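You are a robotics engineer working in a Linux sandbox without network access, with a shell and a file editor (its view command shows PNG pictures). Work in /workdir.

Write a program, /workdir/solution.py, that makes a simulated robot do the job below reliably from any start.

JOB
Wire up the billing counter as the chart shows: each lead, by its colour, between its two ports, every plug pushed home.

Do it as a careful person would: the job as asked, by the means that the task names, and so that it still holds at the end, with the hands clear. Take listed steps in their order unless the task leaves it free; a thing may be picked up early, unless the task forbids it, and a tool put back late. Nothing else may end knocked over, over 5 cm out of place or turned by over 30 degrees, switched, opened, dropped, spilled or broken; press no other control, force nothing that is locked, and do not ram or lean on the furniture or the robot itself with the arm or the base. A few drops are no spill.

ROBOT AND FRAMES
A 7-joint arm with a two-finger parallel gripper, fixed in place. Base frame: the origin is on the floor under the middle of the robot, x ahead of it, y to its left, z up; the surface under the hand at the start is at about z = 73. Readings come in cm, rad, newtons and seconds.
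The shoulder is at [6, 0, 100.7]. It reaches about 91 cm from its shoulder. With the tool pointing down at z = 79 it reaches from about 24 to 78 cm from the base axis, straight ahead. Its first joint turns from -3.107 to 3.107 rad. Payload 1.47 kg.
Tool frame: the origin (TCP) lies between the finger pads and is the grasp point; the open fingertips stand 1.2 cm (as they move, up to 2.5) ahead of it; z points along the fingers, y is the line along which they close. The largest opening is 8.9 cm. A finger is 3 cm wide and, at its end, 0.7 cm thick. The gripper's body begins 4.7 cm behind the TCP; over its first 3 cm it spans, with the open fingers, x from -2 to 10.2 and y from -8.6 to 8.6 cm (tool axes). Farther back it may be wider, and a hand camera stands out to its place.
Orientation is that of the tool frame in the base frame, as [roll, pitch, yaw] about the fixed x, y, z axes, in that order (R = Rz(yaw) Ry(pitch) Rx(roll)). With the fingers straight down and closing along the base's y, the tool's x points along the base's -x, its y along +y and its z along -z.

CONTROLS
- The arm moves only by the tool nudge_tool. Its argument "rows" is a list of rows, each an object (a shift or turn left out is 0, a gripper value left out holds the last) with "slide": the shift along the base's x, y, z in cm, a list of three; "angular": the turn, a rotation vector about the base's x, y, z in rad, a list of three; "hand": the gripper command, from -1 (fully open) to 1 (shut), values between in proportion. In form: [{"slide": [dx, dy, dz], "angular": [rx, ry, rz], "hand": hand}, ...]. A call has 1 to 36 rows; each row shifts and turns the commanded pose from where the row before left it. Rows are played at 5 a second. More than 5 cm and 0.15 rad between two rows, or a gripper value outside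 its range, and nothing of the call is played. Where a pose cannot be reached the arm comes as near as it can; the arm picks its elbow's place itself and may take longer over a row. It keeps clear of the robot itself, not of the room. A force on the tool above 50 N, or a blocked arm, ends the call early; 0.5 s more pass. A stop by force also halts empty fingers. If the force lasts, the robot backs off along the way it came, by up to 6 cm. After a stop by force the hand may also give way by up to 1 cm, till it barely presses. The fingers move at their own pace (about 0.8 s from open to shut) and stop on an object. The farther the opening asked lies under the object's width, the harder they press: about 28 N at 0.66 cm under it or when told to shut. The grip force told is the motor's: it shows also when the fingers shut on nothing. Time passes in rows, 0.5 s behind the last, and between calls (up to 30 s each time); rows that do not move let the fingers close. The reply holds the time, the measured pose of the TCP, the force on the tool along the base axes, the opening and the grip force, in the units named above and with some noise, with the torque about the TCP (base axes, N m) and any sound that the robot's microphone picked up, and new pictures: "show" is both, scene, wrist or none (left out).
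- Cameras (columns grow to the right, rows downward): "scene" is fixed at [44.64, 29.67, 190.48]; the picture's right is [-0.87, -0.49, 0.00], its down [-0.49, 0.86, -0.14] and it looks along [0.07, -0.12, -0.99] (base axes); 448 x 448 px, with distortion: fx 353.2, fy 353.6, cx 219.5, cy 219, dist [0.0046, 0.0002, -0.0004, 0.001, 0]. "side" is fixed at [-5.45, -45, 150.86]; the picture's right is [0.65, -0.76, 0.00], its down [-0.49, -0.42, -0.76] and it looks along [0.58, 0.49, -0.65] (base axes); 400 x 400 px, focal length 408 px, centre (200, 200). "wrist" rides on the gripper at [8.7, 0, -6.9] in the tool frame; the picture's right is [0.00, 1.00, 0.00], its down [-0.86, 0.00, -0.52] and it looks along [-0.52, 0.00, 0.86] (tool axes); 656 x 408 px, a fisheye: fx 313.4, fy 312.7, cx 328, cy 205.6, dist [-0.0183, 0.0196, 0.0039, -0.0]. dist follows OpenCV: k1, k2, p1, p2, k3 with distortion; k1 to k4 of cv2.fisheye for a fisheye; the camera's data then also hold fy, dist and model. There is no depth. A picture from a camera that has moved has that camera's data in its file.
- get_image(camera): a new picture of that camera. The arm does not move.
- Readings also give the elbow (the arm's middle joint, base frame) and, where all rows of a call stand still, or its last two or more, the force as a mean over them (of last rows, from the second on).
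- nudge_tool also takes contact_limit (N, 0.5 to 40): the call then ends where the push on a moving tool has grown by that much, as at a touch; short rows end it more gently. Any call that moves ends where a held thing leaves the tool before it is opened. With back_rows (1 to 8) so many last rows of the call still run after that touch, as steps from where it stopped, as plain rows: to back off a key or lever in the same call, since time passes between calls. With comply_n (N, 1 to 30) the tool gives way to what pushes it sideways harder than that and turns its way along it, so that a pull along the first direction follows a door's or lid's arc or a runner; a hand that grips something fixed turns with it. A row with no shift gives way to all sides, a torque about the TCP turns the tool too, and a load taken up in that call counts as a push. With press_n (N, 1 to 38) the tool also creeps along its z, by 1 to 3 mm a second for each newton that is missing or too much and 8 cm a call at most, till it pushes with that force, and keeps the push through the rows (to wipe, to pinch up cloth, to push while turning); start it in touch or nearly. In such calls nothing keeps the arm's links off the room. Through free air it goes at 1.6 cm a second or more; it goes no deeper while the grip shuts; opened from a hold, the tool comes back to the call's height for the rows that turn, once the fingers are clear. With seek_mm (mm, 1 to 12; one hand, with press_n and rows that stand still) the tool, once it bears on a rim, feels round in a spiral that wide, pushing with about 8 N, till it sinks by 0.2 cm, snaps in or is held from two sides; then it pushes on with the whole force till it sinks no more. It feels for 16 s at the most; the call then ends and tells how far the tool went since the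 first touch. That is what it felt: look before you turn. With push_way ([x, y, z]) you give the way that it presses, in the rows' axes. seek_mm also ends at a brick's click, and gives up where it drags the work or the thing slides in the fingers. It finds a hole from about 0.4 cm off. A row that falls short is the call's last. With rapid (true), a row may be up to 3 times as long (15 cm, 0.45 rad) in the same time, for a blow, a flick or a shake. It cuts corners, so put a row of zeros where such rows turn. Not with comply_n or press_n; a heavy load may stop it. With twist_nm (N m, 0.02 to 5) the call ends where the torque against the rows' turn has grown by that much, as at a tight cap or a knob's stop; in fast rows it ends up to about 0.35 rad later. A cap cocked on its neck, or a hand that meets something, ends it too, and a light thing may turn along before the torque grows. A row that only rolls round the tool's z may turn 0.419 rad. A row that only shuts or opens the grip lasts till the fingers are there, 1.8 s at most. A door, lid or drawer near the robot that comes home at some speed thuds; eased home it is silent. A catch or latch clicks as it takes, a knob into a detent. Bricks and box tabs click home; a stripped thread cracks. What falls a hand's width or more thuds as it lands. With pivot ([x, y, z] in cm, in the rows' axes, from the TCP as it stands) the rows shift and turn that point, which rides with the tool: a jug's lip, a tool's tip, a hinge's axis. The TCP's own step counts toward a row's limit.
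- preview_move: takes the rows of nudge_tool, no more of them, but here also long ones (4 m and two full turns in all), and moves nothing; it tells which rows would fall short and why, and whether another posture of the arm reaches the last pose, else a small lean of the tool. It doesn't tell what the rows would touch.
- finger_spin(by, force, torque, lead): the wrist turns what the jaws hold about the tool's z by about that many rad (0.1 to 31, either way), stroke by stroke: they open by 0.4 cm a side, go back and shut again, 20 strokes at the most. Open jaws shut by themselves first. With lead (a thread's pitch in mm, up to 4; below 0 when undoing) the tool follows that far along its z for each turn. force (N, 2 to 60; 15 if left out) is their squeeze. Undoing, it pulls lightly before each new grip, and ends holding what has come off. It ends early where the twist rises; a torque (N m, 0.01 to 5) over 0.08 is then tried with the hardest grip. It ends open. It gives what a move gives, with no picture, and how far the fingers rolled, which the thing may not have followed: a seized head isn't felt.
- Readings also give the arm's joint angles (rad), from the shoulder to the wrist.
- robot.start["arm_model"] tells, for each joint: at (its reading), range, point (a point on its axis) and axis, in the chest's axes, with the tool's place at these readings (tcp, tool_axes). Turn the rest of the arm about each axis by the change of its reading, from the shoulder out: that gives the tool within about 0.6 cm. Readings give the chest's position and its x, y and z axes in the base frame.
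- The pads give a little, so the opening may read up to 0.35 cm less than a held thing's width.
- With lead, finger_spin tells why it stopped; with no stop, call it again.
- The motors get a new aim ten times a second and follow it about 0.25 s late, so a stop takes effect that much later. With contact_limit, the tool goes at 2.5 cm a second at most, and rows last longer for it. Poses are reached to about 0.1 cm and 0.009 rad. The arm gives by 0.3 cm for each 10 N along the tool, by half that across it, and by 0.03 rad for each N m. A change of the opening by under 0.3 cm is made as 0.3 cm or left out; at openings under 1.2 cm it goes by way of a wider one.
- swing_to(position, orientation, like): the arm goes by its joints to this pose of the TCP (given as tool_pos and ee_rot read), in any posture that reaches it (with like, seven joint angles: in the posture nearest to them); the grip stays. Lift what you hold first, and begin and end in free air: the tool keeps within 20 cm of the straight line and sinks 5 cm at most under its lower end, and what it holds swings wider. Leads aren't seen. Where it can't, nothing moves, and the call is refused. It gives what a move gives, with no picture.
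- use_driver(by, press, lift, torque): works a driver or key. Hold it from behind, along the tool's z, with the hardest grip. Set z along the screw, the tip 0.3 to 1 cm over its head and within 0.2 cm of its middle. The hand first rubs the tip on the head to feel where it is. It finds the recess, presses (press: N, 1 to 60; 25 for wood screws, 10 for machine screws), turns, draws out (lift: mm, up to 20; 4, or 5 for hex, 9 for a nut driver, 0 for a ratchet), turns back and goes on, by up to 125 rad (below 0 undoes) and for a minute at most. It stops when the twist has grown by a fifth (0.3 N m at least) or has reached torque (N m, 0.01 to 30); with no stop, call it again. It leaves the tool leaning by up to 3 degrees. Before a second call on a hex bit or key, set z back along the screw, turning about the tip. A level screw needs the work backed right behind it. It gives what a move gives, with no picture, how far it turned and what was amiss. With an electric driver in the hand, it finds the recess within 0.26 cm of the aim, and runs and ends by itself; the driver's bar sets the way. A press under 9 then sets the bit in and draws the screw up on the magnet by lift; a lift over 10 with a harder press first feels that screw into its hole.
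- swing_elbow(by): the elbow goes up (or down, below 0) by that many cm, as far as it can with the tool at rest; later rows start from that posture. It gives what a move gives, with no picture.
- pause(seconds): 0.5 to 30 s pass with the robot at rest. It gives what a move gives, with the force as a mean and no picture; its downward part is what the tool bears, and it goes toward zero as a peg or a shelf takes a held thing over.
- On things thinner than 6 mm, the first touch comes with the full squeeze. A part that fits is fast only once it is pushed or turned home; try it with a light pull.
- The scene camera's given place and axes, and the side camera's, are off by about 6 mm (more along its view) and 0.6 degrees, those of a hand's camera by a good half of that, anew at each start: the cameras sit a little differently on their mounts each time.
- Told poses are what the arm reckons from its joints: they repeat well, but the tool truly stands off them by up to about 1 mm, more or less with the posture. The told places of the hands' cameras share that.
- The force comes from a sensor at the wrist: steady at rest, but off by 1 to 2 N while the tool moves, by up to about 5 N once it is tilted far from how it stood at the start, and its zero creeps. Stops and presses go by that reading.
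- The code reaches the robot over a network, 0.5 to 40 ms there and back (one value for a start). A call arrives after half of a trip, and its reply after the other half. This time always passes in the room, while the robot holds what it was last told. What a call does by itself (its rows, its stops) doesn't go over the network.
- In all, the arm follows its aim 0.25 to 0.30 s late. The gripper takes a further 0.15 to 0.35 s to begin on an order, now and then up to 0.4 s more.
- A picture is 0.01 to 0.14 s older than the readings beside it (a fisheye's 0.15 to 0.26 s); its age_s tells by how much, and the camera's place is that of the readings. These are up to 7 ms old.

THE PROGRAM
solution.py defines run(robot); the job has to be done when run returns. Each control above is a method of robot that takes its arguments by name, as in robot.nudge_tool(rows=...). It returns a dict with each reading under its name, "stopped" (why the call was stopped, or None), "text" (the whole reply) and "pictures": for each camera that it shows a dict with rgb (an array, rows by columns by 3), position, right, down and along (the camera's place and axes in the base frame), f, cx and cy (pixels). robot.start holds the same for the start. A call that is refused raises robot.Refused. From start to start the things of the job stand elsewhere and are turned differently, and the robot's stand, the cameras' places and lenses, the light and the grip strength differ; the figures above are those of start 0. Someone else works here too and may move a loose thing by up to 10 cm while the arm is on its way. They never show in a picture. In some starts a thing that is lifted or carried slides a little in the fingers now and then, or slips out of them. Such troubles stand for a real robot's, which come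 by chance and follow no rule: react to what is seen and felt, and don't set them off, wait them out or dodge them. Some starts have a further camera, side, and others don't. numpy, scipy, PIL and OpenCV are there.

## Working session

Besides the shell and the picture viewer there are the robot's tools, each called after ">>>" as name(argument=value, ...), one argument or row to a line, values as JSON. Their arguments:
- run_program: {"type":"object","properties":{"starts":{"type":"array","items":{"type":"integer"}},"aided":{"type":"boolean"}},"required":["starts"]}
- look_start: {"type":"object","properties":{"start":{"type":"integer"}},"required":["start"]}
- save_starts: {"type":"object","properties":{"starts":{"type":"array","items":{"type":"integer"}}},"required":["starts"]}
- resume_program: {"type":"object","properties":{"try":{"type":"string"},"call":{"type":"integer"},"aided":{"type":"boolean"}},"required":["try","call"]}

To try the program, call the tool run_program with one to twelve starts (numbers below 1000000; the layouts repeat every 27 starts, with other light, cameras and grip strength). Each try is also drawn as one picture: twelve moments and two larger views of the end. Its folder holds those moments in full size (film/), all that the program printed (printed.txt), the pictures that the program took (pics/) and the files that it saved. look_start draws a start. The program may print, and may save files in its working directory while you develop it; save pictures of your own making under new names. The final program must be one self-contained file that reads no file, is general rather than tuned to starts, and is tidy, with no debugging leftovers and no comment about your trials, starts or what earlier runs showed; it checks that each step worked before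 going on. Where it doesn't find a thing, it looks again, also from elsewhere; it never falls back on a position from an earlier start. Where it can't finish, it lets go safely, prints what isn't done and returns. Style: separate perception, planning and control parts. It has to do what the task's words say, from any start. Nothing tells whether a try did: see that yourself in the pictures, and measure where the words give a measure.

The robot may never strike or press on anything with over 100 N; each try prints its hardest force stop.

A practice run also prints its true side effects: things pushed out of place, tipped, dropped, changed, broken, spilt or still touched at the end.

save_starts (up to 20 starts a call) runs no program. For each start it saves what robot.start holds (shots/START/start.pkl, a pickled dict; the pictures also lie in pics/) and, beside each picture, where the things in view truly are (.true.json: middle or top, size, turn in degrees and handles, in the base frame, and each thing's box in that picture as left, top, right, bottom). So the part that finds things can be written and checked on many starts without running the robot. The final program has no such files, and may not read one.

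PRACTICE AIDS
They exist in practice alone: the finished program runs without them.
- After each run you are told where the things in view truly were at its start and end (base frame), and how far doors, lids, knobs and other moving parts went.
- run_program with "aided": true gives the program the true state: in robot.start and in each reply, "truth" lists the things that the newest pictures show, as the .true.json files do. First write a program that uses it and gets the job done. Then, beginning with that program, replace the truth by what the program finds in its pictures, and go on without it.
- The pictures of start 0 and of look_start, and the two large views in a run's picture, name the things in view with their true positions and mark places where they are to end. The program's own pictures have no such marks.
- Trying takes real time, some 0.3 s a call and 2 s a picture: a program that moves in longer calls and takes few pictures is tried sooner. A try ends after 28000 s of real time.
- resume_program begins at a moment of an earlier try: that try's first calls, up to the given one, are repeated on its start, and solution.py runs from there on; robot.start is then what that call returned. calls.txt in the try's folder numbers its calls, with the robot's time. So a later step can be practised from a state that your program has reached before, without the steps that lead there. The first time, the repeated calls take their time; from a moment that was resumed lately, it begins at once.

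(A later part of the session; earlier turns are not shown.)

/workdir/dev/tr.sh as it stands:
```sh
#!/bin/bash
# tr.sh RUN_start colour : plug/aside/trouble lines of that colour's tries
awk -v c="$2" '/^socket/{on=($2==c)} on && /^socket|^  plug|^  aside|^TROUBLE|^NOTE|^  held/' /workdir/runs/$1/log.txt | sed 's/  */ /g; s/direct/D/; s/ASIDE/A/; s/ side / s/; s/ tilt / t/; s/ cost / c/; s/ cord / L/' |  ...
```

```bash
cd /workdir; bash dev/tr.sh 042_start78 blue | awk '/socket blue 2 try 2 /,/socket blue 1 try 1 /' | cut -c1-120 | head -120
```

```text
socket blue 2 try 2 749.0
 plug [-7.13 10.86] 0.55 0.89 L36 -> 35 A c22.1 at -15.0 w0.4 o1.6 s1 t0.00 k 53
 plug [-7.13 10.86] 0.55 0.89 L36 -> 4 A c22.1 at -15.0 w0.4 o1.6 s1 t0.00 k 54
 plug [-6.74 16.07] 1.06 0.84 L36 -> 35 A c18.1 at -0.8 w2.2 o3.1 s-1 t0.43 k 55
 plug [-6.74 16.07] 1.06 0.84 L36 -> 4 D c5.0 at -0.8 w2.2 o3.1 s-1 t0.43 k 56
 plug [-6.78 16.03] 1.05 0.95 L36 -> 35 A c37.5 at -0.8 w2.2 o3.1 s-1 t0.43 k 57
 aside to [-7. 18.55] 1.11 c23.9 turn -0.29
socket blue 2 try 3 807.9
 plug [-7.1 17.55] 1.09 0.83 L36 -> 35 A c10.9 at -0.4 w2.2 o3.8 s-1 t0.43 k 58
 plug [-7.1 17.55] 1.09 0.83 L36 -> 4 D c2.2 at -0.4 w2.2 o3.8 s-1 t0.43 k 59
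 plug [-6.75 10.58] 0.46 0.82 L36 -> 35 A c23.6 at -15.4 w0.4 o1.6 s1 t0.00 k 60
 plug [-6.75 10.58] 0.46 0.82 L36 -> 4 A c23.6 at -15.4 w0.4 o1.6 s1 t0.00 k 61
 plug [-7.16 17.53] 1.1 0.92 L36 -> 35 A c10.9 at -0.4 w2.2 o3.8 s-1 t0.43 k 62
 aside to [-11. 16.55] 1.25 c27.7 turn -0.2
socket blue 2 try 4 1174.9
 plug [-10.56 16.72] 1.36 0.85 L36 -> 35 A c11.8 at -0.6 w2.2 o3.8 s-1 t0.25 k 87
 plug [-10.56 16.72] 1.36 0.85 L36 -> 4 D c1.7 at -0.6 w2.2 o3.8 s-1 t0.25 k 88
 plug [-6.81 10.64] 0.49 0.85 L36 -> 35 A c25.1 at -15.3 w0.4 o1.6 s1 t0.00 k 89
 plug [-6.81 10.64] 0.49 0.85 L36 -> 4 A c25.1 at -15.3 w0.4 o1.6 s1 t0.00 k 90
 plug [-10.67 16.73] 1.34 0.92 L36 -> 35 A c11.8 at -0.6 w2.2 o3.8 s-1 t0.25 k 91
 aside to [-13. 25.55] 1.48 c43.3 turn -0.21
socket blue 2 try 5 1234.5
 plug [-13.78 23.16] 1.71 0.88 L20 -> 35 A c14.4 at 0.9 w2.2 o3.8 s-1 t0.25 k 92
 plug [-13.78 23.16] 1.71 0.88 L20 -> 4 D c4.2 at -0.6 w2.2 o3.8 s-1 t0.25 DETOUR1.2 k 93
 plug [-6.79 10.67] 0.51 0.86 L36 -> 35 A c22.6 at -14.7 w0.4 o1.6 s1 t0.00 k 94
 plug [-6.79 10.67] 0.51 0.86 L36 -> 4 A c22.6 at -14.7 w0.4 o1.6 s1 t0.00 k 95
 plug [-13.91 23.15] 1.65 0.93 L20 -> 35 A c14.4 at 0.9 w2.2 o3.8 s-1 t0.25 k 96
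 aside to [-11. 27.55] 1.53 c39.0 turn -0.47
socket blue 2 try 6 1293.2
 plug [-12.7 23.24] 1.59 0.87 L20 -> 35 A c16.1 at 0.9 w2.2 o3.8 s-1 t0.25 k 97
 plug [-12.7 23.24] 1.59 0.87 L20 -> 4 D c4.3 at -0.6 w2.2 o3.8 s-1 t0.25 DETOUR1.2 k 98
 plug [-6.62 10.58] 0.51 0.83 L36 -> 35 A c24.1 at -14.5 w0.4 o1.6 s1 t0.00 k 99
 plug [-6.62 10.58] 0.51 0.83 L36 -> 4 A c24.1 at -14.5 w0.4 o1.6 s1 t0.00 k 100
 plug [-12.88 23.23] 1.54 0.93 L20 -> 35 A c16.9 at 1.8 w2.2 o3.8 s-1 t0.25 k 101
 aside to [-10. 27.55] 1.44 c39.9 turn -0.45
socket blue 2 try 7 1348.0
 plug [-12.65 23.6 ] 1.61 0.87 L20 -> 35 A c23.4 at 0.9 w2.2 o3.8 s-1 t0.25 k 102
 plug [-12.65 23.6 ] 1.61 0.87 L20 -> 4 D c4.3 at -0.6 w2.2 o3.8 s-1 t0.25 DETOUR1.2 k 103
 plug [-6.53 10.52] 0.52 0.82 L36 -> 35 A c29.6 at -14.5 w0.4 o1.6 s1 t0.00 k 104
 plug [-6.53 10.52] 0.52 0.82 L36 -> 4 A c29.6 at -14.5 w0.4 o1.6 s1 t0.00 k 105
 plug [-12.75 23.63] 1.55 0.92 L20 -> 35 A c23.4 at 0.9 w2.2 o3.8 s-1 t0.25 k 106
 aside to [-10. 27.55] 1.45 c36.7 turn -0.45
socket blue 2 try 8 1404.4
 plug [-12.77 23.48] 1.61 0.87 L36 -> 35 A c25.8 at 0.0 w2.2 o3.1 s-1 t0.25 k 107
 plug [-12.77 23.48] 1.61 0.87 L36 -> 4 D c4.2 at -0.6 w2.2 o3.8 s-1 t0.25 DETOUR1.2 k 108
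 plug [-6.45 10.5 ] 0.54 0.84 L36 -> 35 A c31.1 at -14.4 w0.4 o1.6 s1 t0.00 k 109
 plug [-6.45 10.5 ] 0.54 0.84 L36 -> 4 A c31.1 at -14.4 w0.4 o1.6 s1 t0.00 k 110
 plug [-12.87 23.52] 1.57 0.91 L21 -> 35 A c26.4 at 0.0 w2.2 o3.1 s-1 t0.25 k 111
 aside to [-11. 27.55] 1.5 c34.3 turn -0.42
socket blue 2 try 9 1463.4
 plug [-12.49 23.54] 1.57 0.89 L36 -> 35 A c29.4 at -5.5 w0.4 o1.6 s-1 t0.00 k 112
 plug [-12.49 23.54] 1.57 0.89 L36 -> 4 D c4.3 at -0.6 w2.2 o3.8 s-1 t0.25 DETOUR1.2 k 113
 plug [-6.36 10.44] 0.47 0.82 L36 -> 35 A c32.5 at -14.9 w0.4 o1.6 s1 t0.00 k 114
 plug [-6.36 10.44] 0.47 0.82 L36 -> 4 A c32.5 at -14.9 w0.4 o1.6 s1 t0.00 k 115
 plug [-12.55 23.6 ] 1.52 0.91 L36 -> 35 A c29.4 at -5.5 w0.4 o1.6 s-1 t0.00 k 116
 aside to [-15. 15.55] 1.27 c53.4 turn -0.25
socket blue 2 try 10 1518.6
 plug [-18.31 20.59] 2.12 0.88 L19 -> 35 A c20.9 at -0.6 w2.2 o3.8 s-1 t0.25 k 117
 plug [-18.31 20.59] 2.12 0.88 L19 -> 4 D c1.7 at -0.6 w2.2 o3.8 s-1 t0.25 k 118
 plug [-6.32 10.44] 0.41 0.8 L36 -> 35 A c34.0 at -15.5 w0.4 o1.6 s1 t0.00 k 119
 plug [-6.32 10.44] 0.41 0.8 L36 -> 4 A c34.0 at -15.5 w0.4 o1.6 s1 t0.00 k 120
 plug [-18.43 20.6 ] 2.11 0.91 L19 -> 35 A c20.9 at -0.6 w2.2 o3.8 s-1 t0.25 k 121
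 aside to [-17. 24.55] 1.98 c31.3 turn -0.48
socket blue 2 try 11 1572.3
 plug [-16.04 21.98] 1.83 0.88 L20 -> 35 A c22.7 at 0.0 w2.2 o3.8 s-1 t0.25 k 122
 plug [-16.04 21.98] 1.83 0.88 L20 -> 4 D c3.4 at -0.4 w2.2 o3.8 s-1 t0.43 k 123
 plug [-6.37 10.42] 0.42 0.79 L36 -> 35 A c35.5 at -15.4 w0.4 o1.6 s1 t0.00 k 124
 plug [-6.37 10.42] 0.42 0.79 L36 -> 4 A c35.5 at -15.4 w0.4 o1.6 s1 t0.00 k 125
 plug [-16.08 21.99] 1.81 0.92 L20 -> 35 A c22.7 at 0.0 w2.2 o3.8 s-1 t0.25 k 126
 aside to [-11. 27.55] 1.58 c32.9 turn -0.58
socket blue 2 try 12 1632.4
 plug [-12.76 22.94] 1.58 0.86 L36 -> 35 A c34.0 at -6.5 w0.4 o1.6 s-1 t0.00 k 127
 plug [-12.76 22.94] 1.58 0.86 L36 -> 4 D c4.2 at -0.6 w2.2 o3.8 s-1 t0.25 DETOUR1.2 k 128
 plug [-6.35 10.4 ] 0.42 0.8 L36 -> 35 D c8.1 at -0.6 w2.2 o3.8 s1 t0.25 DETOUR1.2 k 129
 plug [-6.35 10.4 ] 0.42 0.8 L36 -> 4 D c7.8 at -0.6 w2.2 o3.8 s-1 t0.25 DETOUR1.2 k 130
 plug [-6.39 10.49] 0.44 0.92 L36 -> 4 D c4.9 at -0.6 w2.2 o3.8 s-1 t0.25 DETOUR1.2 k 131
 held [0.04 0.05] drop 0.12 pitch 0.03 fit 0.75 port [-0.02 0. ] 0.75 k 132
socket blue 1 try 1 1708.2
```

```bash
cd /workdir; cp solution.py dev/final_044.py; rm -rf dev/src_044; cp -r src dev/src_044; md5sum solution.py; df -h /workdir | tail -1
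```

```text
f1ced20cb9836412d36ded6a120f717d  solution.py
/dev/vda        252G   13G   69G  16% /
```

>>> run_program(
  starts=[87,88,89,90,91,92,93,94,95,96,97,98],
)

```text
start 87: the program ran to its end; ended at 1670 s after 606 calls; force stops 0; side effects: none; picture: runs/043_start87/film.png
truly, at the start (base frame, cm): yellow lead middle [45.4, 31.9, 73.3]; yellow plug middle [54.1, 43.2, 73.7], turned -52.0 degrees; yellow plug middle [58.5, 37.5, 73.7], turned -52.0 degrees; blue lead middle [28.6, 14.4, 73.2]; blue plug middle [42.7, 14.7, 73.6], turned -103.0 degrees; blue plug middle [41.0, 7.7, 73.6], turned -104.0 degrees; purple lead middle [41.2, 8.1, 73.3]; purple plug middle [55.1, 10.4, 73.6], turned -95.0 degrees; purple plug middle [54.4, 3.3, 73.6], turned -95.0 degrees; green lead middle [42.9, -14.2, 73.7]; green plug middle [52.0, -3.5, 73.7], turned -55.0 degrees; green plug middle [56.1, -9.4, 73.7], turned -55.0 degrees; red lead middle [31.9, -16.0, 73.3]; red plug middle [45.8, -18.2, 73.7], turned -114.0 degrees; red plug middle [42.9, -24.8, 73.7], turned -114.0 degrees; orange lead middle [42.9, -35.6, 73.3]
truly, at the end (base frame, cm): yellow lead middle [49.3, 15.6, 76.0]; yellow plug middle [60.1, 29.4, 77.0], turned -88.0 degrees; yellow plug middle [60.1, 5.2, 83.4], turned -91.0 degrees; blue lead middle [50.4, 22.4, 76.8]; blue plug middle [59.9, 39.4, 77.0], turned -87.0 degrees; blue plug middle [59.9, 9.4, 83.3], turned -91.0 degrees; purple lead middle [47.8, 9.9, 76.9]; purple plug middle [59.9, 19.5, 77.0], turned -89.0 degrees; purple plug middle [59.9, 1.0, 83.3], turned -90.0 degrees; green lead middle [46.7, -17.2, 74.9]; green plug middle [60.1, -13.2, 77.0], turned -90.0 degrees; green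 plug middle [60.1, -21.5, 77.0], turned -90.0 degrees; red lead middle [50.1, -22.9, 76.6]; red plug middle [60.0, -7.4, 83.4], turned -90.0 degrees; red plug middle [60.0, -39.5, 77.0], turned -91.0 degrees; orange lead middle [48.1, -15.1, 77.0]
Setback: the blue plug did not go into its port.
All plugs are home.

start 88: the program ran to its end; ended at 1190 s after 428 calls; force stops 1, the hardest at 50 N; side effects: none; picture: runs/043_start88/film.png
truly, at the start (base frame, cm): yellow lead middle [-2.5, 60.3, 73.3]; yellow plug middle [8.6, 69.2, 73.7], turned -66.0 degrees; yellow plug middle [11.6, 62.7, 73.7], turned -66.0 degrees; blue lead middle [19.5, 47.6, 73.3]; blue plug middle [27.4, 59.3, 73.6], turned -49.0 degrees; blue plug middle [32.1, 53.8, 73.6], turned -49.0 degrees; purple lead middle [26.7, 35.9, 73.3]; purple plug middle [34.1, 47.9, 73.6], turned -46.0 degrees; purple plug middle [39.1, 42.6, 73.6], turned -46.0 degrees; green lead middle [37.2, 27.5, 73.3]; green plug middle [42.5, 40.7, 73.7], turned -37.0 degrees; green plug middle [48.3, 36.4, 73.7], turned -37.0 degrees; red lead middle [47.4, 13.6, 73.3]; red plug middle [53.8, 26.1, 73.7], turned -42.0 degrees; red plug middle [59.1, 21.3, 73.7], turned -42.0 degrees; orange lead middle [62.4, -5.0, 73.3]
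truly, at the end (base frame, cm): yellow lead middle [25.9, 49.4, 76.7]; yellow plug middle [25.2, 66.9, 77.0], turned -45.0 degrees; yellow plug middle [42.4, 49.8, 83.4], turned -45.0 degrees; blue lead middle [22.2, 55.4, 76.0]; blue plug middle [18.0, 73.8, 77.0], turned -44.0 degrees; blue plug middle [39.2, 52.6, 83.3], turned -45.0 degrees; purple lead middle [30.5, 43.9, 76.7]; purple plug middle [32.1, 59.7, 77.0], turned -44.0 degrees; purple plug middle [45.2, 46.6, 83.3], turned -45.0 degrees; green lead middle [48.9, 24.0, 74.7]; green plug middle [55.4, 36.7, 77.0], turned -45.0 degrees; green plug middle [61.3, 30.8, 77.0], turned -45.0 degrees; red lead middle [55.1, 22.8, 76.6]; red plug middle [51.2, 40.7, 83.4], turned -45.0 degrees; red plug middle [73.8, 18.0, 76.9], turned -46.0 degrees; orange lead middle [48.1, 27.2, 76.9]
Setback: the fingers did not close on the plug as planned.
All plugs are home.

start 89: the program ran to its end; ended at 1352 s after 486 calls; force stops 0; side effects: none; picture: runs/043_start89/film.png
truly, at the start (base frame, cm): yellow lead middle [31.2, 43.3, 73.3]; yellow plug middle [45.3, 45.8, 73.7], turned -94.0 degrees; yellow plug middle [44.7, 38.6, 73.7], turned -94.0 degrees; blue lead middle [34.2, 27.9, 73.4]; blue plug middle [48.3, 29.2, 73.6], turned -102.0 degrees; blue plug middle [46.9, 22.0, 73.6], turned -97.0 degrees; purple lead middle [43.8, 22.0, 73.3]; purple plug middle [58.0, 23.9, 73.6], turned -96.0 degrees; purple plug middle [56.6, 16.8, 73.6], turned -96.0 degrees; green lead middle [40.4, -5.6, 73.3]; green plug middle [53.7, -0.9, 73.7], turned -92.0 degrees; green plug middle [54.5, -8.2, 73.7], turned -84.0 degrees; red lead middle [30.2, -7.7, 73.3]; red plug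 middle [43.4, -4.7, 73.7], turned -98.0 degrees; red plug middle [44.1, -12.2, 73.7], turned -92.0 degrees; orange lead middle [33.3, -27.6, 73.3]
truly, at the end (base frame, cm): yellow lead middle [48.2, 21.7, 76.8]; yellow plug middle [60.1, 34.5, 77.0], turned -89.0 degrees; yellow plug middle [60.1, 10.3, 83.4], turned -90.0 degrees; blue lead middle [49.4, 28.8, 76.7]; blue plug middle [59.9, 44.5, 77.0], turned -89.0 degrees; blue plug middle [59.9, 14.4, 83.4], turned -90.0 degrees; purple lead middle [47.6, 14.5, 76.7]; purple plug middle [59.9, 24.5, 77.0], turned -89.0 degrees; purple plug middle [59.9, 6.0, 83.4], turned -90.0 degrees; green lead middle [47.0, -15.0, 74.8]; green plug middle [60.1, -8.2, 77.0], turned -89.0 degrees; green plug middle [60.1, -16.5, 77.0], turned -90.0 degrees; red lead middle [50.5, -16.7, 76.8]; red plug middle [60.0, -2.4, 83.4], turned -90.0 degrees; red plug middle [59.9, -34.4, 77.0], turned -92.0 degrees; orange lead middle [48.0, -9.9, 77.5]
All plugs are home.

start 90: the program ran to its end; ended at 1188 s after 430 calls; force stops 0; side effects: none; picture: runs/043_start90/film.png
truly, at the start (base frame, cm): yellow lead middle [40.6, 47.0, 73.3]; yellow plug middle [54.9, 46.7, 73.7], turned -106.0 degrees; yellow plug middle [53.0, 39.8, 73.7], turned -106.0 degrees; blue lead middle [32.5, 27.4, 73.4]; blue plug middle [46.7, 27.7, 73.6], turned -104.0 degrees; blue plug middle [44.9, 20.7, 73.6], turned -104.0 degrees; purple lead middle [39.5, 17.5, 73.3]; purple plug middle [52.5, 13.3, 73.6], turned -126.0 degrees; purple plug middle [49.2, 6.9, 73.6], turned -123.0 degrees; green lead middle [34.1, -2.1, 73.3]; green plug middle [48.2, 0.5, 73.7], turned -94.0 degrees; green plug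 middle [47.6, -6.7, 73.7], turned -95.0 degrees; red lead middle [46.3, -13.5, 73.3]; red plug middle [59.5, -18.6, 73.7], turned -126.0 degrees; red plug middle [55.3, -24.4, 73.7], turned -126.0 degrees; orange lead middle [34.7, -25.3, 73.3]
truly, at the end (base frame, cm): yellow lead middle [48.3, 21.8, 76.7]; yellow plug middle [60.1, 34.5, 77.0], turned -90.0 degrees; yellow plug middle [60.1, 10.3, 83.4], turned -91.0 degrees; blue lead middle [49.4, 28.4, 76.8]; blue plug middle [59.9, 44.5, 77.0], turned -89.0 degrees; blue plug middle [59.9, 14.5, 83.4], turned -90.0 degrees; purple lead middle [47.6, 14.5, 76.7]; purple plug middle [59.9, 24.5, 76.9], turned -89.0 degrees; purple plug middle [59.9, 6.0, 83.3], turned -90.0 degrees; green lead middle [46.6, -12.2, 74.6]; green plug middle [60.1, -8.2, 77.0], turned -89.0 degrees; green plug middle [60.1, -16.5, 77.0], turned -90.0 degrees; red lead middle [50.1, -17.7, 76.5]; red plug middle [60.0, -2.4, 83.3], turned -90.0 degrees; red plug middle [59.9, -34.4, 77.0], turned -91.0 degrees; orange lead middle [49.6, -10.6, 77.0]
All plugs are home.

start 91: the program ran to its end; ended at 1118 s after 402 calls; force stops 0; side effects: none; picture: runs/043_start91/film.png
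truly, at the start (base frame, cm): yellow lead middle [41.8, 60.7, 73.3]; yellow plug middle [56.1, 61.1, 73.7], turned -103.0 degrees; yellow plug middle [54.4, 54.0, 73.7], turned -103.0 degrees; blue lead middle [40.8, 40.0, 73.3]; blue plug middle [54.5, 43.5, 73.6], turned -90.0 degrees; blue plug middle [54.4, 36.3, 73.6], turned -90.0 degrees; purple lead middle [42.1, 28.8, 73.3]; purple plug middle [56.1, 27.4, 73.6], turned -110.0 degrees; purple plug middle [53.6, 20.6, 73.6], turned -110.0 degrees; green lead middle [38.4, 13.5, 73.3]; green plug middle [52.5, 11.3, 73.7], turned -114.0 degrees; green plug middle [49.6, 4.7, 73.7], turned -114.0 degrees; red lead middle [35.4, 0.1, 73.3]; red plug middle [48.8, -4.0, 73.7], turned -121.0 degrees; red plug middle [45.3, -10.0, 73.7], turned -126.0 degrees; orange lead middle [42.6, -14.1, 73.3]
truly, at the end (base frame, cm): yellow lead middle [48.3, 31.7, 76.8]; yellow plug middle [60.1, 44.5, 77.0], turned -89.0 degrees; yellow plug middle [60.1, 20.2, 83.4], turned -90.0 degrees; blue lead middle [49.5, 38.9, 76.7]; blue plug middle [59.9, 54.5, 77.0], turned -90.0 degrees; blue plug middle [59.9, 24.4, 83.4], turned -90.0 degrees; purple lead middle [47.6, 24.4, 76.7]; purple plug middle [59.9, 34.5, 77.0], turned -90.0 degrees; purple plug middle [59.9, 16.0, 83.3], turned -90.0 degrees; green lead middle [46.6, -2.1, 74.7]; green plug middle [60.1, 1.8, 77.0], turned -90.0 degrees; green plug middle [60.1, -6.5, 77.0], turned -90.0 degrees; red lead middle [50.1, -7.8, 76.7]; red plug middle [59.9, 7.6, 83.3], turned -90.0 degrees; red plug middle [60.0, -24.5, 77.0], turned -90.0 degrees; orange lead middle [48.2, 0.1, 76.9]
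All plugs are home.

start 92: the program ran to its end; ended at 1860 s after 744 calls; force stops 0; side effects: none; picture: runs/043_start92/film.png
truly, at the start (base frame, cm): yellow lead middle [29.8, 49.9, 73.3]; yellow plug middle [43.0, 44.4, 73.7], turned -127.0 degrees; yellow plug middle [38.6, 38.6, 73.7], turned -127.0 degrees; blue lead middle [25.8, 25.2, 73.4]; blue plug middle [39.8, 27.4, 73.7], turned -96.0 degrees; blue plug middle [39.0, 20.2, 73.6], turned -96.0 degrees; purple lead middle [37.4, 28.7, 73.3]; purple plug middle [51.0, 24.8, 73.6], turned -121.0 degrees; purple plug middle [47.3, 18.6, 73.6], turned -121.0 degrees; green lead middle [36.9, -7.2, 73.4]; green plug middle [48.6, 0.7, 73.7], turned -69.0 degrees; green plug middle [51.2, -5.9, 73.7], turned -74.0 degrees; red lead middle [37.7, -14.5, 73.4]; red plug middle [51.6, -18.9, 73.7], turned -112.0 degrees; red plug middle [47.1, -24.1, 73.7], turned -123.0 degrees; orange lead middle [22.7, -23.2, 73.1]
truly, at the end (base frame, cm): yellow lead middle [43.3, 21.7, 76.8]; yellow plug middle [55.1, 34.5, 77.0], turned -90.0 degrees; yellow plug middle [55.1, 10.2, 83.4], turned -90.0 degrees; blue lead middle [44.4, 28.8, 76.7]; blue plug middle [54.9, 44.5, 77.0], turned -89.0 degrees; blue plug middle [54.9, 14.4, 83.3], turned -90.0 degrees; purple lead middle [42.6, 14.5, 76.7]; purple plug middle [54.9, 24.5, 77.0], turned -90.0 degrees; purple plug middle [54.9, 6.0, 83.3], turned -90.0 degrees; green lead middle [44.3, -10.6, 78.2]; green plug middle [54.8, -8.3, 77.0], turned -87.0 degrees; green plug middle [55.1, -16.5, 77.0], turned -90.0 degrees; red lead middle [46.3, -16.8, 78.7]; red plug middle [55.0, -2.4, 83.4], turned 90.0 degrees; red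 plug middle [55.0, -34.4, 77.0], turned -92.0 degrees; orange lead middle [43.2, -9.7, 77.1]
Setback: the red plug did not go into its port.
Setback: the red plug can't be reached.
Setback: the red plug can't be reached.
Setback: the red plug can't be reached.
Setback: the red plug can't be reached.
Setback: the lead caught on something.
Setback: a cord holds the hand.
Setback: a cord holds the hand.
Setback: a cord holds the hand.
Setback: a cord holds the hand.
Setback: a cord holds the hand.
Setback: a cord holds the hand.
Setback: a cord holds the hand.
Setback: the red cord was not where it had been seen.
All plugs are home.

start 93: the program ran to its end; ended at 1175 s after 424 calls; force stops 0; side effects: none; picture: runs/043_start93/film.png
truly, at the start (base frame, cm): yellow lead middle [1.4, 67.0, 73.3]; yellow plug middle [10.5, 78.1, 73.7], turned -54.0 degrees; yellow plug middle [14.7, 72.3, 73.7], turned -54.0 degrees; blue lead middle [13.5, 55.3, 73.3]; blue plug middle [22.1, 66.5, 73.6], turned -53.0 degrees; blue plug middle [26.5, 60.7, 73.6], turned -53.0 degrees; purple lead middle [21.2, 47.5, 73.3]; purple plug middle [30.7, 57.9, 73.6], turned -57.0 degrees; purple plug middle [34.6, 51.9, 73.6], turned -57.0 degrees; green lead middle [33.4, 33.3, 73.3]; green plug middle [39.8, 46.1, 73.7], turned -41.0 degrees; green plug middle [45.2, 41.4, 73.7], turned -41.0 degrees; red lead middle [39.6, 25.5, 73.3]; red plug middle [47.0, 37.5, 73.7], turned -46.0 degrees; red plug middle [52.0, 32.3, 73.7], turned -46.0 degrees; orange lead middle [42.3, 3.9, 73.2]
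truly, at the end (base frame, cm): yellow lead middle [22.3, 53.0, 76.8]; yellow plug middle [21.7, 70.4, 77.0], turned -44.0 degrees; yellow plug middle [38.8, 53.3, 83.4], turned -45.0 degrees; blue lead middle [18.1, 58.9, 76.6]; blue plug middle [14.5, 77.3, 77.0], turned -44.0 degrees; blue plug middle [35.7, 56.1, 83.3], turned -45.0 degrees; purple lead middle [27.3, 47.0, 76.9]; purple plug middle [28.6, 63.1, 77.1], turned -42.0 degrees; purple plug middle [41.7, 50.2, 83.4], turned -45.0 degrees; green lead middle [47.8, 28.6, 78.3]; green plug middle [51.8, 40.3, 77.0], turned -46.0 degrees; green plug middle [57.7, 34.4, 77.0], turned -45.0 degrees; red lead middle [51.5, 26.7, 79.8]; red plug middle [47.6, 44.2, 83.4], turned -44.0 degrees; red plug middle [70.3, 21.6, 77.0], turned -47.0 degrees; orange lead middle [45.8, 29.7, 76.9]
Setback: the plug slipped out of the fingers.
All plugs are home.

start 94: the program ran to its end; ended at 1058 s after 415 calls; force stops 0; side effects: none; picture: runs/043_start94/film.png
truly, at the start (base frame, cm): yellow lead middle [32.5, 43.1, 73.3]; yellow plug middle [46.6, 40.7, 73.7], turned -114.0 degrees; yellow plug middle [43.6, 34.2, 73.7], turned -114.0 degrees; blue lead middle [36.1, 23.2, 73.3]; blue plug middle [49.5, 27.7, 73.6], turned -86.0 degrees; blue plug middle [50.0, 20.5, 73.6], turned -86.0 degrees; purple lead middle [34.7, -0.4, 73.3]; purple plug middle [45.5, 8.7, 73.6], turned -65.0 degrees; purple plug middle [48.6, 2.2, 73.6], turned -65.0 degrees; green lead middle [35.7, -11.9, 73.3]; green plug middle [47.9, -4.5, 73.7], turned -73.0 degrees; green plug middle [50.0, -11.3, 73.7], turned -73.0 degrees; red lead middle [39.3, -34.0, 73.5]; red plug middle [48.3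, -23.4, 73.7], turned -55.0 degrees; red plug middle [52.4, -29.3, 73.7], turned -55.0 degrees; orange lead middle [22.2, -30.2, 73.1]
truly, at the end (base frame, cm): yellow lead middle [43.3, 18.0, 76.7]; yellow plug middle [55.1, 29.6, 77.0], turned -91.0 degrees; yellow plug middle [55.1, 5.2, 83.4], turned -91.0 degrees; blue lead middle [44.8, 23.0, 76.6]; blue plug middle [54.9, 39.5, 77.0], turned -89.0 degrees; blue plug middle [54.9, 9.4, 83.4], turned -90.0 degrees; purple lead middle [42.5, 9.5, 76.8]; purple plug middle [54.9, 19.5, 77.0], turned -89.0 degrees; purple plug middle [54.9, 1.0, 83.3], turned -90.0 degrees; green lead middle [41.7, -17.9, 74.6]; green plug middle [55.1, -13.2, 77.0], turned -90.0 degrees; green plug middle [55.1, -21.5, 77.0], turned -90.0 degrees; red lead middle [44.8, -23.0, 76.9]; red plug middle [55.0, -7.4, 83.4], turned -90.0 degrees; red plug middle [55.0, -39.5, 77.0], turned -91.0 degrees; orange lead middle [43.2, -14.7, 77.1]
All plugs are home.

start 95: the program ran to its end; ended at 1325 s after 471 calls; force stops 0; side effects: none; picture: runs/043_start95/film.png
truly, at the start (base frame, cm): yellow lead middle [6.7, 53.5, 73.3]; yellow plug middle [6.9, 67.7, 73.7], turned -15.0 degrees; yellow plug middle [13.9, 65.8, 73.7], turned -15.0 degrees; blue lead middle [13.3, 37.4, 73.3]; blue plug middle [20.3, 49.5, 73.6], turned -47.0 degrees; blue plug middle [25.4, 44.8, 73.6], turned -45.0 degrees; purple lead middle [19.0, 40.3, 73.4]; purple plug middle [29.9, 49.8, 73.6], turned -64.0 degrees; purple plug middle [32.5, 42.7, 73.6], turned -58.0 degrees; green lead middle [33.5, 30.6, 73.3]; green plug middle [42.7, 41.5, 73.7], turned -55.0 degrees; green plug middle [46.8, 35.6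, 73.7], turned -55.0 degrees; red lead middle [36.3, 15.8, 73.4]; red plug middle [45.8, 26.6, 73.7], turned -58.0 degrees; red plug middle [49.8, 19.4, 73.7], turned -55.0 degrees; orange lead middle [50.0, 17.7, 73.3]
truly, at the end (base frame, cm): yellow lead middle [21.3, 54.6, 76.7]; yellow plug middle [21.6, 70.5, 77.0], turned -46.0 degrees; yellow plug middle [38.8, 53.3, 83.4], turned -46.0 degrees; blue lead middle [19.1, 58.3, 76.7]; blue plug middle [14.5, 77.3, 77.0], turned -44.0 degrees; blue plug middle [35.7, 56.1, 83.4], turned -45.0 degrees; purple lead middle [26.9, 47.4, 76.9]; purple plug middle [28.6, 63.2, 77.0], turned -44.0 degrees; purple plug middle [41.7, 50.2, 83.4], turned -45.0 degrees; green lead middle [45.2, 27.7, 74.7]; green plug middle [51.8, 40.3, 77.0], turned -45.0 degrees; green plug middle [57.7, 34.4, 77.0], turned -45.0 degrees; red lead middle [52.3, 25.8, 76.6]; red plug middle [47.6, 44.1, 83.3], turned -43.0 degrees; red plug middle [70.3, 21.6, 77.0], turned -46.0 degrees; orange lead middle [44.6, 30.6, 76.9]
Setback: the lead caught on something.
All plugs are home.

start 96: the program ran to its end; ended at 2282 s after 789 calls; force stops 0; side effects: none; picture: runs/043_start96/film.png
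truly, at the start (base frame, cm): yellow lead middle [13.3, 53.9, 73.4]; yellow plug middle [15.4, 67.9, 73.7], turned -26.0 degrees; yellow plug middle [22.2, 65.3, 73.7], turned -23.0 degrees; blue lead middle [15.2, 49.9, 73.4]; blue plug middle [24.5, 60.5, 73.7], turned -51.0 degrees; blue plug middle [28.4, 54.6, 73.6], turned -56.0 degrees; purple lead middle [32.2, 31.6, 73.3]; purple plug middle [33.6, 45.6, 73.6], turned -20.0 degrees; purple plug middle [40.4, 43.1, 73.6], turned -20.0 degrees; green lead middle [41.7, 19.1, 73.3]; green plug middle [41.2, 33.2, 73.7], turned -18.0 degrees; green plug middle [48.3, 31.8, 73.7], turned -13.0 degrees; red lead middle [41.9, 12.1, 73.4]; red plug middle [49.0, 24.2, 73.7], turned -37.0 degrees; red plug middle [53.9, 19.4, 73.7], turned -47.0 degrees; orange lead middle [54.3, -5.0, 73.3]
truly, at the end (base frame, cm): yellow lead middle [25.7, 51.7, 77.4]; yellow plug middle [25.2, 66.9, 77.0], turned -45.0 degrees; yellow plug middle [42.3, 49.7, 83.4], turned -46.0 degrees; blue lead middle [27.6, 48.2, 75.1]; blue plug middle [35.0, 49.4, 74.4], turned -87.0 degrees; blue plug middle [36.4, 55.7, 74.1], turned -4.0 degrees; purple lead middle [30.8, 46.0, 76.7]; purple plug middle [32.1, 59.7, 77.0], turned -44.0 degrees; purple plug middle [45.2, 46.6, 83.4], turned -43.0 degrees; green lead middle [48.5, 24.5, 74.6]; green plug middle [55.4, 36.7, 77.0], turned -45.0 degrees; green plug middle [61.3, 30.8, 77.0], turned -45.0 degrees; red lead middle [55.2, 22.8, 76.6]; red plug middle [51.2, 40.7, 83.4], turned -44.0 degrees; red plug middle [73.8, 18.0, 76.9], turned -46.0 degrees; orange lead middle [50.2, 29.7, 78.1]
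Setback: the fingers did not close on the plug as planned.
Setback: the fingers did not close on the plug as planned.
Setback: the lead caught on something.
Setback: the lead caught on something.
Setback: the fingers did not close on the plug as planned.
Setback: the lead caught on something.
Setback: the lead caught on something.
Setback: the lead caught on something.
Setback: the lead caught on something.
Setback: the lead caught on something.
Setback: the blue plug did not go into its port.
Setback: the fingers came down on something.
Setback: the blue cord was not where it had been seen.
Setback: the blue cord was not where it had been seen.
Setback: no plug of the lead can be reached.
Plugs that were not seen to be home: left blue, right blue

start 97: the program ran to its end; ended at 1027 s after 411 calls; force stops 0; side effects: none; picture: runs/043_start97/film.png
truly, at the start (base frame, cm): yellow lead middle [36.9, 39.9, 73.3]; yellow plug middle [48.9, 47.6, 73.7], turned -72.0 degrees; yellow plug middle [51.2, 40.8, 73.7], turned -72.0 degrees; blue lead middle [31.4, 28.3, 73.3]; blue plug middle [45.4, 27.7, 73.6], turned -107.0 degrees; blue plug middle [43.3, 20.8, 73.6], turned -107.0 degrees; purple lead middle [32.5, 13.4, 73.3]; purple plug middle [46.5, 15.3, 73.6], turned -97.0 degrees; purple plug middle [45.6, 8.2, 73.6], turned -97.0 degrees; green lead middle [32.9, -2.4, 73.3]; green plug middle [46.9, 0.0, 73.7], turned -95.0 degrees; green plug middle [46.3, -7.1, 73.7], turned -95.0 degrees; red lead middle [35.0, -16.8, 73.3]; red plug middle [49.1, -16.0, 73.7], turned -102.0 degrees; red plug middle [47.6, -23.1, 73.7], turned -102.0 degrees; orange lead middle [22.5, -29.3, 73.1]
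truly, at the end (base frame, cm): yellow lead middle [43.8, 24.3, 76.9]; yellow plug middle [55.1, 34.6, 77.0], turned -91.0 degrees; yellow plug middle [55.1, 10.3, 83.4], turned -91.0 degrees; blue lead middle [44.7, 28.1, 76.5]; blue plug middle [54.9, 44.5, 77.0], turned -89.0 degrees; blue plug middle [54.9, 14.4, 83.4], turned -90.0 degrees; purple lead middle [42.5, 14.5, 76.9]; purple plug middle [54.9, 24.5, 77.0], turned -88.0 degrees; purple plug middle [54.9, 6.0, 83.4], turned -91.0 degrees; green lead middle [41.6, -11.9, 74.7]; green plug middle [55.1, -8.2, 77.0], turned -90.0 degrees; green plug middle [55.1, -16.5, 77.0], turned -90.0 degrees; red lead middle [45.1, -17.8, 76.7]; red plug middle [55.0, -2.4, 83.4], turned -90.0 degrees; red plug middle [54.9, -34.5, 77.0], turned -90.0 degrees; orange lead middle [43.2, -9.8, 76.9]
All plugs are home.

start 98: the program ran to its end; ended at 1128 s after 413 calls; force stops 0; side effects: none; picture: runs/043_start98/film.png
truly, at the start (base frame, cm): yellow lead middle [39.2, 45.7, 73.3]; yellow plug middle [51.6, 52.8, 73.7], turned -75.0 degrees; yellow plug middle [53.5, 45.9, 73.7], turned -75.0 degrees; blue lead middle [37.9, 32.6, 73.3]; blue plug middle [51.8, 34.6, 73.6], turned -97.0 degrees; blue plug middle [51.0, 27.4, 73.6], turned -97.0 degrees; purple lead middle [35.8, 13.7, 73.3]; purple plug middle [48.7, 19.4, 73.6], turned -81.0 degrees; purple plug middle [49.9, 12.3, 73.6], turned -81.0 degrees; green lead middle [37.7, -1.5, 73.3]; green plug middle [51.7, 1.2, 73.7], turned -94.0 degrees; green plug middle [51.2, -6.0, 73.7], turned -94.0 degrees; red lead middle [38.5, -17.0, 73.3]; red plug middle [51.4, -11.5, 73.7], turned -82.0 degrees; red plug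 middle [52.5, -18.7, 73.7], turned -82.0 degrees; orange lead middle [30.0, -29.9, 73.3]
truly, at the end (base frame, cm): yellow lead middle [49.0, 29.1, 77.4]; yellow plug middle [60.1, 39.5, 77.0], turned -90.0 degrees; yellow plug middle [60.1, 15.3, 83.4], turned -90.0 degrees; blue lead middle [49.8, 33.0, 76.4]; blue plug middle [59.9, 49.5, 77.0], turned -89.0 degrees; blue plug middle [59.9, 19.4, 83.4], turned -90.0 degrees; purple lead middle [47.6, 19.3, 76.8]; purple plug middle [59.9, 29.5, 77.0], turned -89.0 degrees; purple plug middle [59.9, 11.0, 83.4], turned -90.0 degrees; green lead middle [49.0, -6.4, 76.5]; green plug middle [60.1, -3.2, 77.0], turned -90.0 degrees; green plug middle [60.1, -11.5, 77.0], turned -90.0 degrees; red lead middle [49.7, -12.2, 78.9]; red plug middle [60.0, 2.6, 83.4], turned -90.0 degrees; red plug middle [60.0, -29.4, 77.0], turned -91.0 degrees; orange lead middle [48.0, -5.8, 77.8]
All plugs are home.
```

View /workdir/runs/043_start96/film.png

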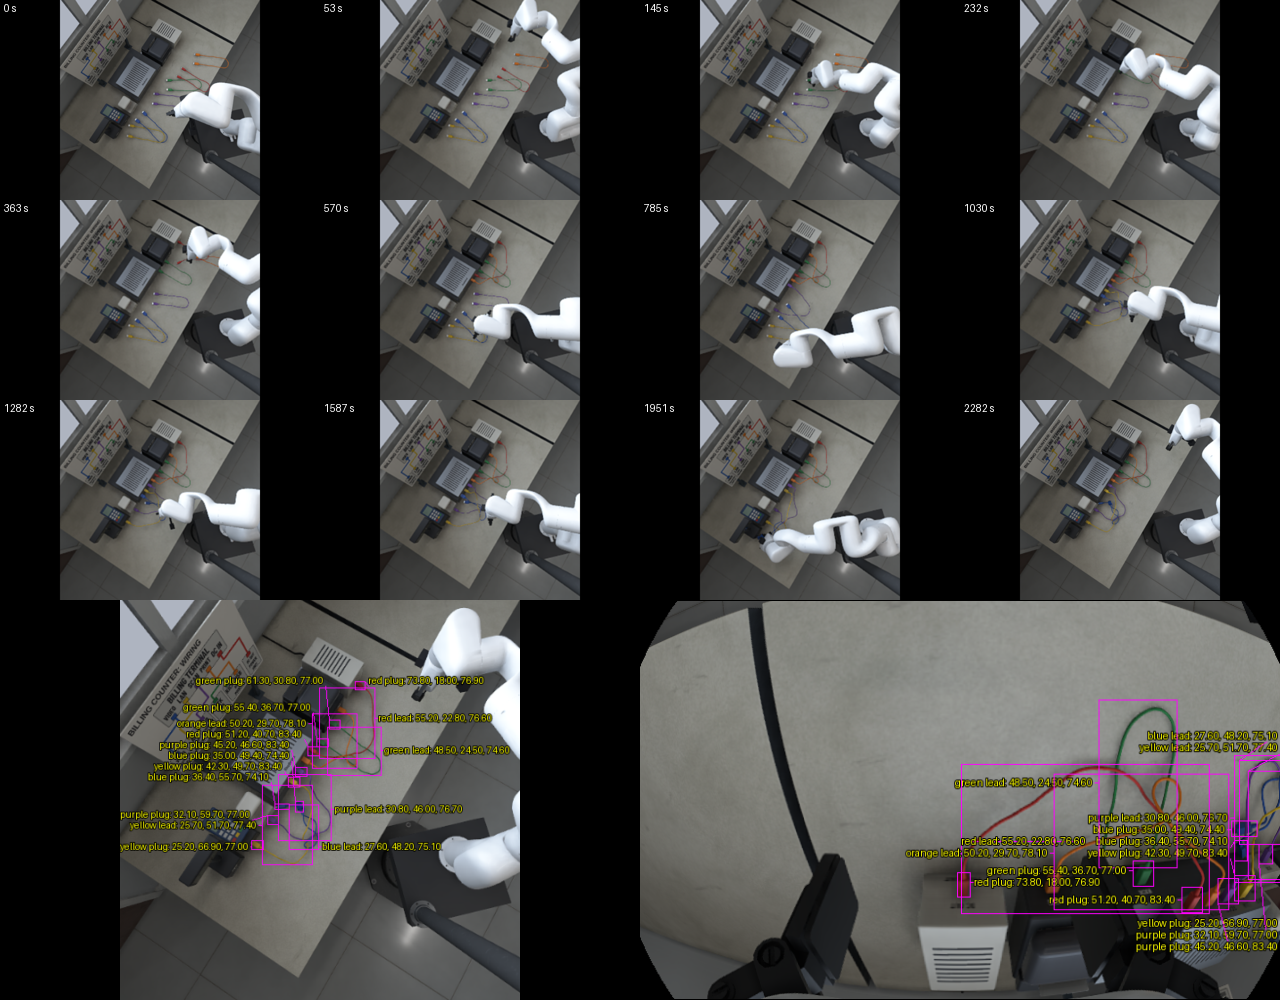

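View /workdir/runs/043_start92/film.png

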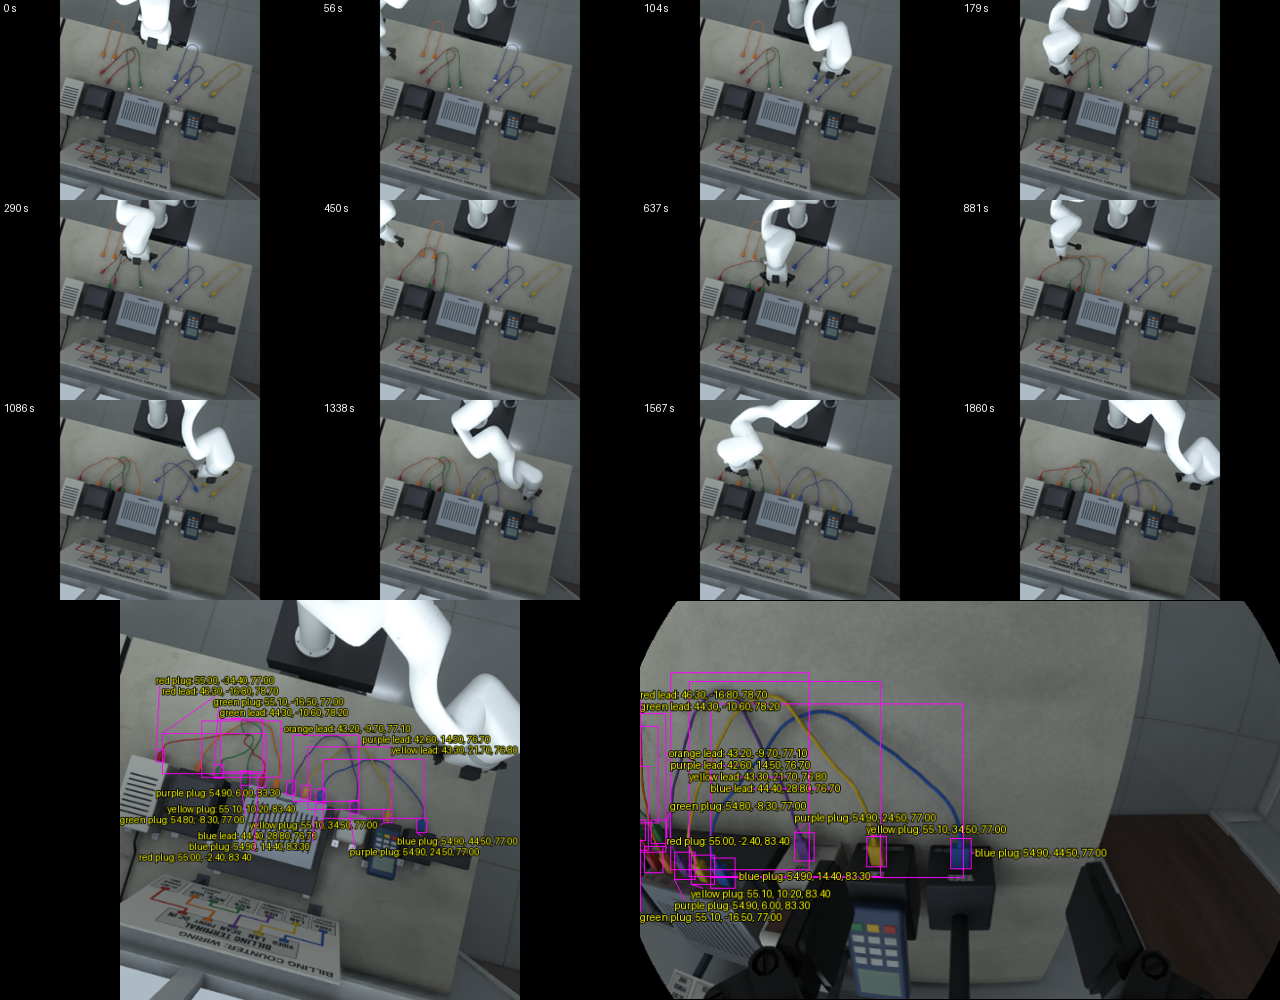

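```bash
cd /workdir; cat dev/seq.py; python3 dev/seq.py 043_start96 4 0.5 | tail -5; head -5 runs/043_start96/calls.txt | cut -c1-200; ls runs/043_start96/pics | wc -l; cat dev/dbg.py
```

```text
"""seq.py RUN_start cols scale first last step : wrist pictures (upright) by index in the folder"""
import sys, glob, numpy as np, cv2
from PIL import Image
d,cols,scale=sys.argv[1],int(sys.argv[2]),float(sys.argv[3])
fs=sorted(glob.glob(f'/workdir/runs/{d}/pics/*_wrist.png'),key=lambda f:int(f.split('/')[-1].split('_')[0]))
num=lambda f:int(f.split('/')[-1].split('_')[0])
if len(sys.argv)==4: print([num(f) for f in fs]); sys.exit()
want=[int(x) for x in sys.argv[4].split(',')]
ts=[]
for f in fs:
    if num(f) in want:
        im=np.array(Image.open(f).convert('RGB'))[::-1,::-1]
        im=cv2.resize(np.clip(im*1.25,0,255).astype(np.uint8),None,fx=scale,fy=scale,interpolation=cv2.INTER_AREA); cv2.putText(im,str(num(f)),(3,14),0,0.5,(255,255,255),1); ts.append(im)
while len(ts)%cols: ts.append(np.zeros_like(ts[0]))
Image.fromarray(np.vstack([np.hstack(ts[i:i+cols]) for i in range(0,len(ts),cols)])).save('/workdir/tmp/s.png')
[0, 4, 5, 7, 8, 9, 11, 12, 13, 19, 20, 21, 23, 24, 25, 27, 28, 32, 36, 40, 43, 45, 49, 53, 63, 76, 80, 84, 95, 106, 109, 113, 126, 136, 140, 143, 159, 165, 177, 187, 190, 192, 195, 198, 199, 212, 222, 225, 230, 239, 248, 252, 255, 271, 273, 276, 285, 294, 298, 301, 310, 319, 322, 326, 341, 343, 347, 356, 366, 369, 374, 383, 392, 395, 398, 410, 420, 423, 428, 445, 450, 467, 471, 477, 481, 488, 501, 506, 519, 522, 531, 537, 546, 550, 554, 560, 574, 577, 583, 597, 600, 610, 613, 627, 632, 638, 642, 656, 660, 664, 670, 685, 689, 693, 697, 710, 713, 717, 737, 740, 751, 756, 765, 785, 788, 790, 793, 796, 802, 805, 809, 813, 816, 821, 825, 827, 829, 831, 833, 835,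 837, 839, 841, 845, 847, 849, 851, 853]
1 7.5 s nudge_tool
2 9.0 s swing_to
3 11.2 s nudge_tool
4 13.1 s nudge_tool
5 15.1 s nudge_tool
300


np.set_printoptions(precision=2,suppress=True,linewidth=250)
def dbg(*a):
    with open('log.txt','a') as f: print(*a,file=f)
import pickle
_kept=[0]
def _flat(o):
    if isinstance(o,(list,tuple)): return [_flat(x) for x in o]
    if hasattr(o,'__dataclass_fields__'): return {'_c':type(o).__name__,**{k:_flat(v) for k,v in vars(o).items() if k!='partner'}}
    return o
def _unflat(o):
    if isinstance(o,list): return [_unflat(x) for x in o]
    if isinstance(o,dict) and '_c' in o: return globals()[o['_c']](**{k:_unflat(v) for k,v in o.items() if k!='_c'})
    return o
def keep(name,*o):
    _kept[0]+=1; f=f'k{_kept[0]:03d}_{name}.pkl'; pickle.dump(_flat(o),open(f,'wb')); return _kept[0]
def kept(f): return _unflat(pickle.load(open(f,'rb')))
def keep_state(job):
    pickle.dump((_flat(job.row),_flat(job.leads),job.arm.mount,job.arm.idle_force,{k:job.robot.start[k] for k in ('arm_model','chest position','chest axes')}),open(f"s{job.arm.reply['time_s']}.pkl",'wb'))
def load_state(robot,f):
    row,leads,mount,idle,start=pickle.load(open(f,'rb'))
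    robot.start={**robot.start,**start}
    job=Job(robot); job.row,job.leads=_unflat(row),_unflat(leads); job.arm.mount,job.arm.idle_force=mount,idle
    job.planner=Planner(job.arm.model,job.row,job.leads); return job
```

```bash
cd /workdir; python3 dev/seq.py 043_start96 4 0.5 195,222,248,273,298,322,343,366,395,420,445,467,477,501,519,546,574,597,627,656
```

```text
(no output)
```

View /workdir/tmp/s.png

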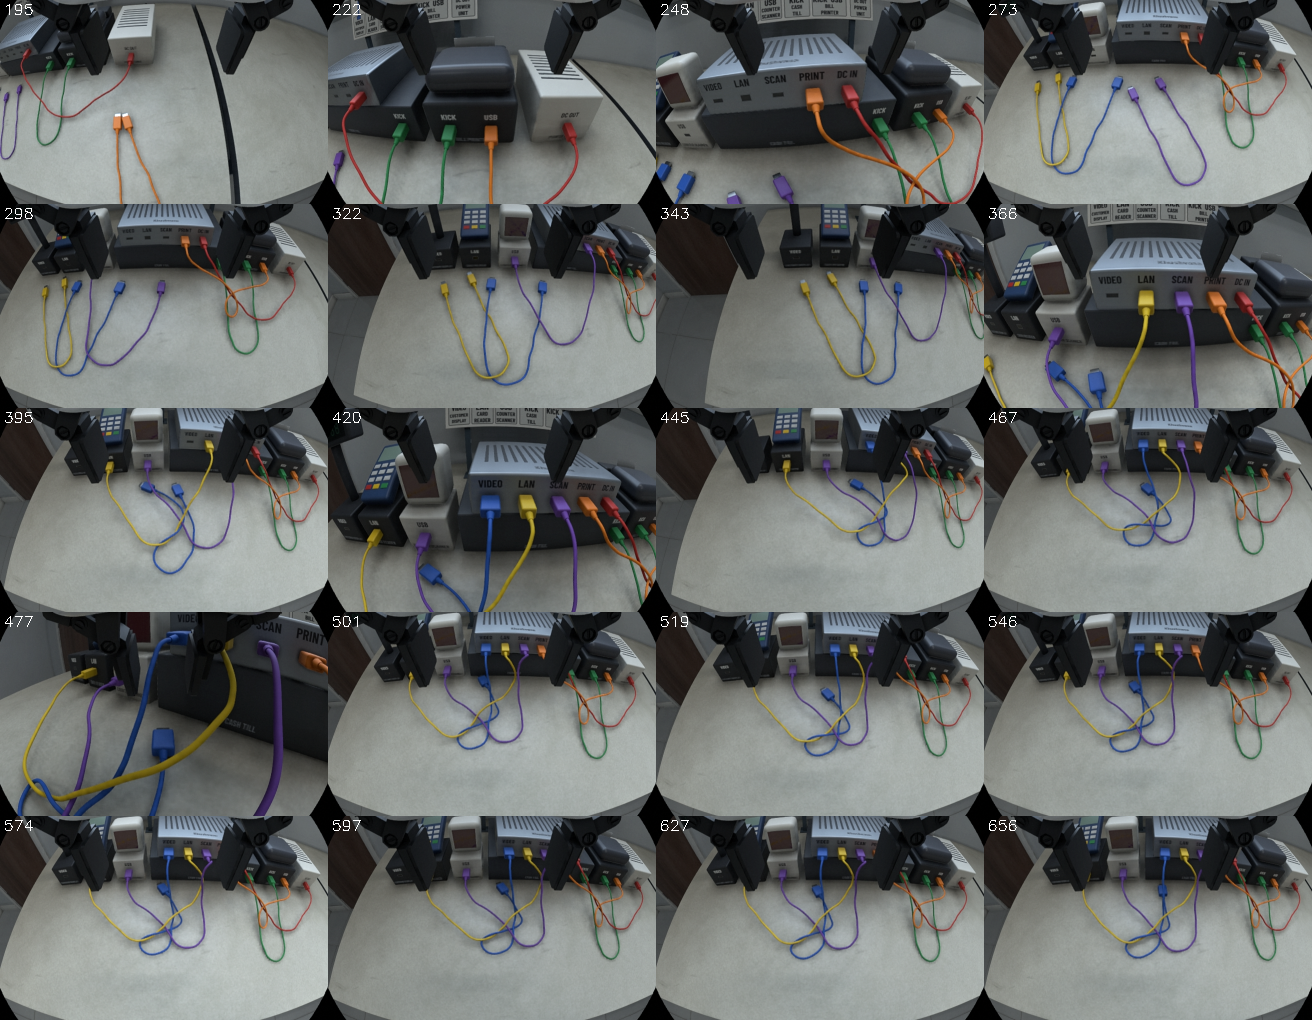

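```bash
cd /workdir; python3 dev/seq.py 043_start96 3 0.68 343,347,356,369,395,398,410,423,428,445,450,467
```

```text
(no output)
```

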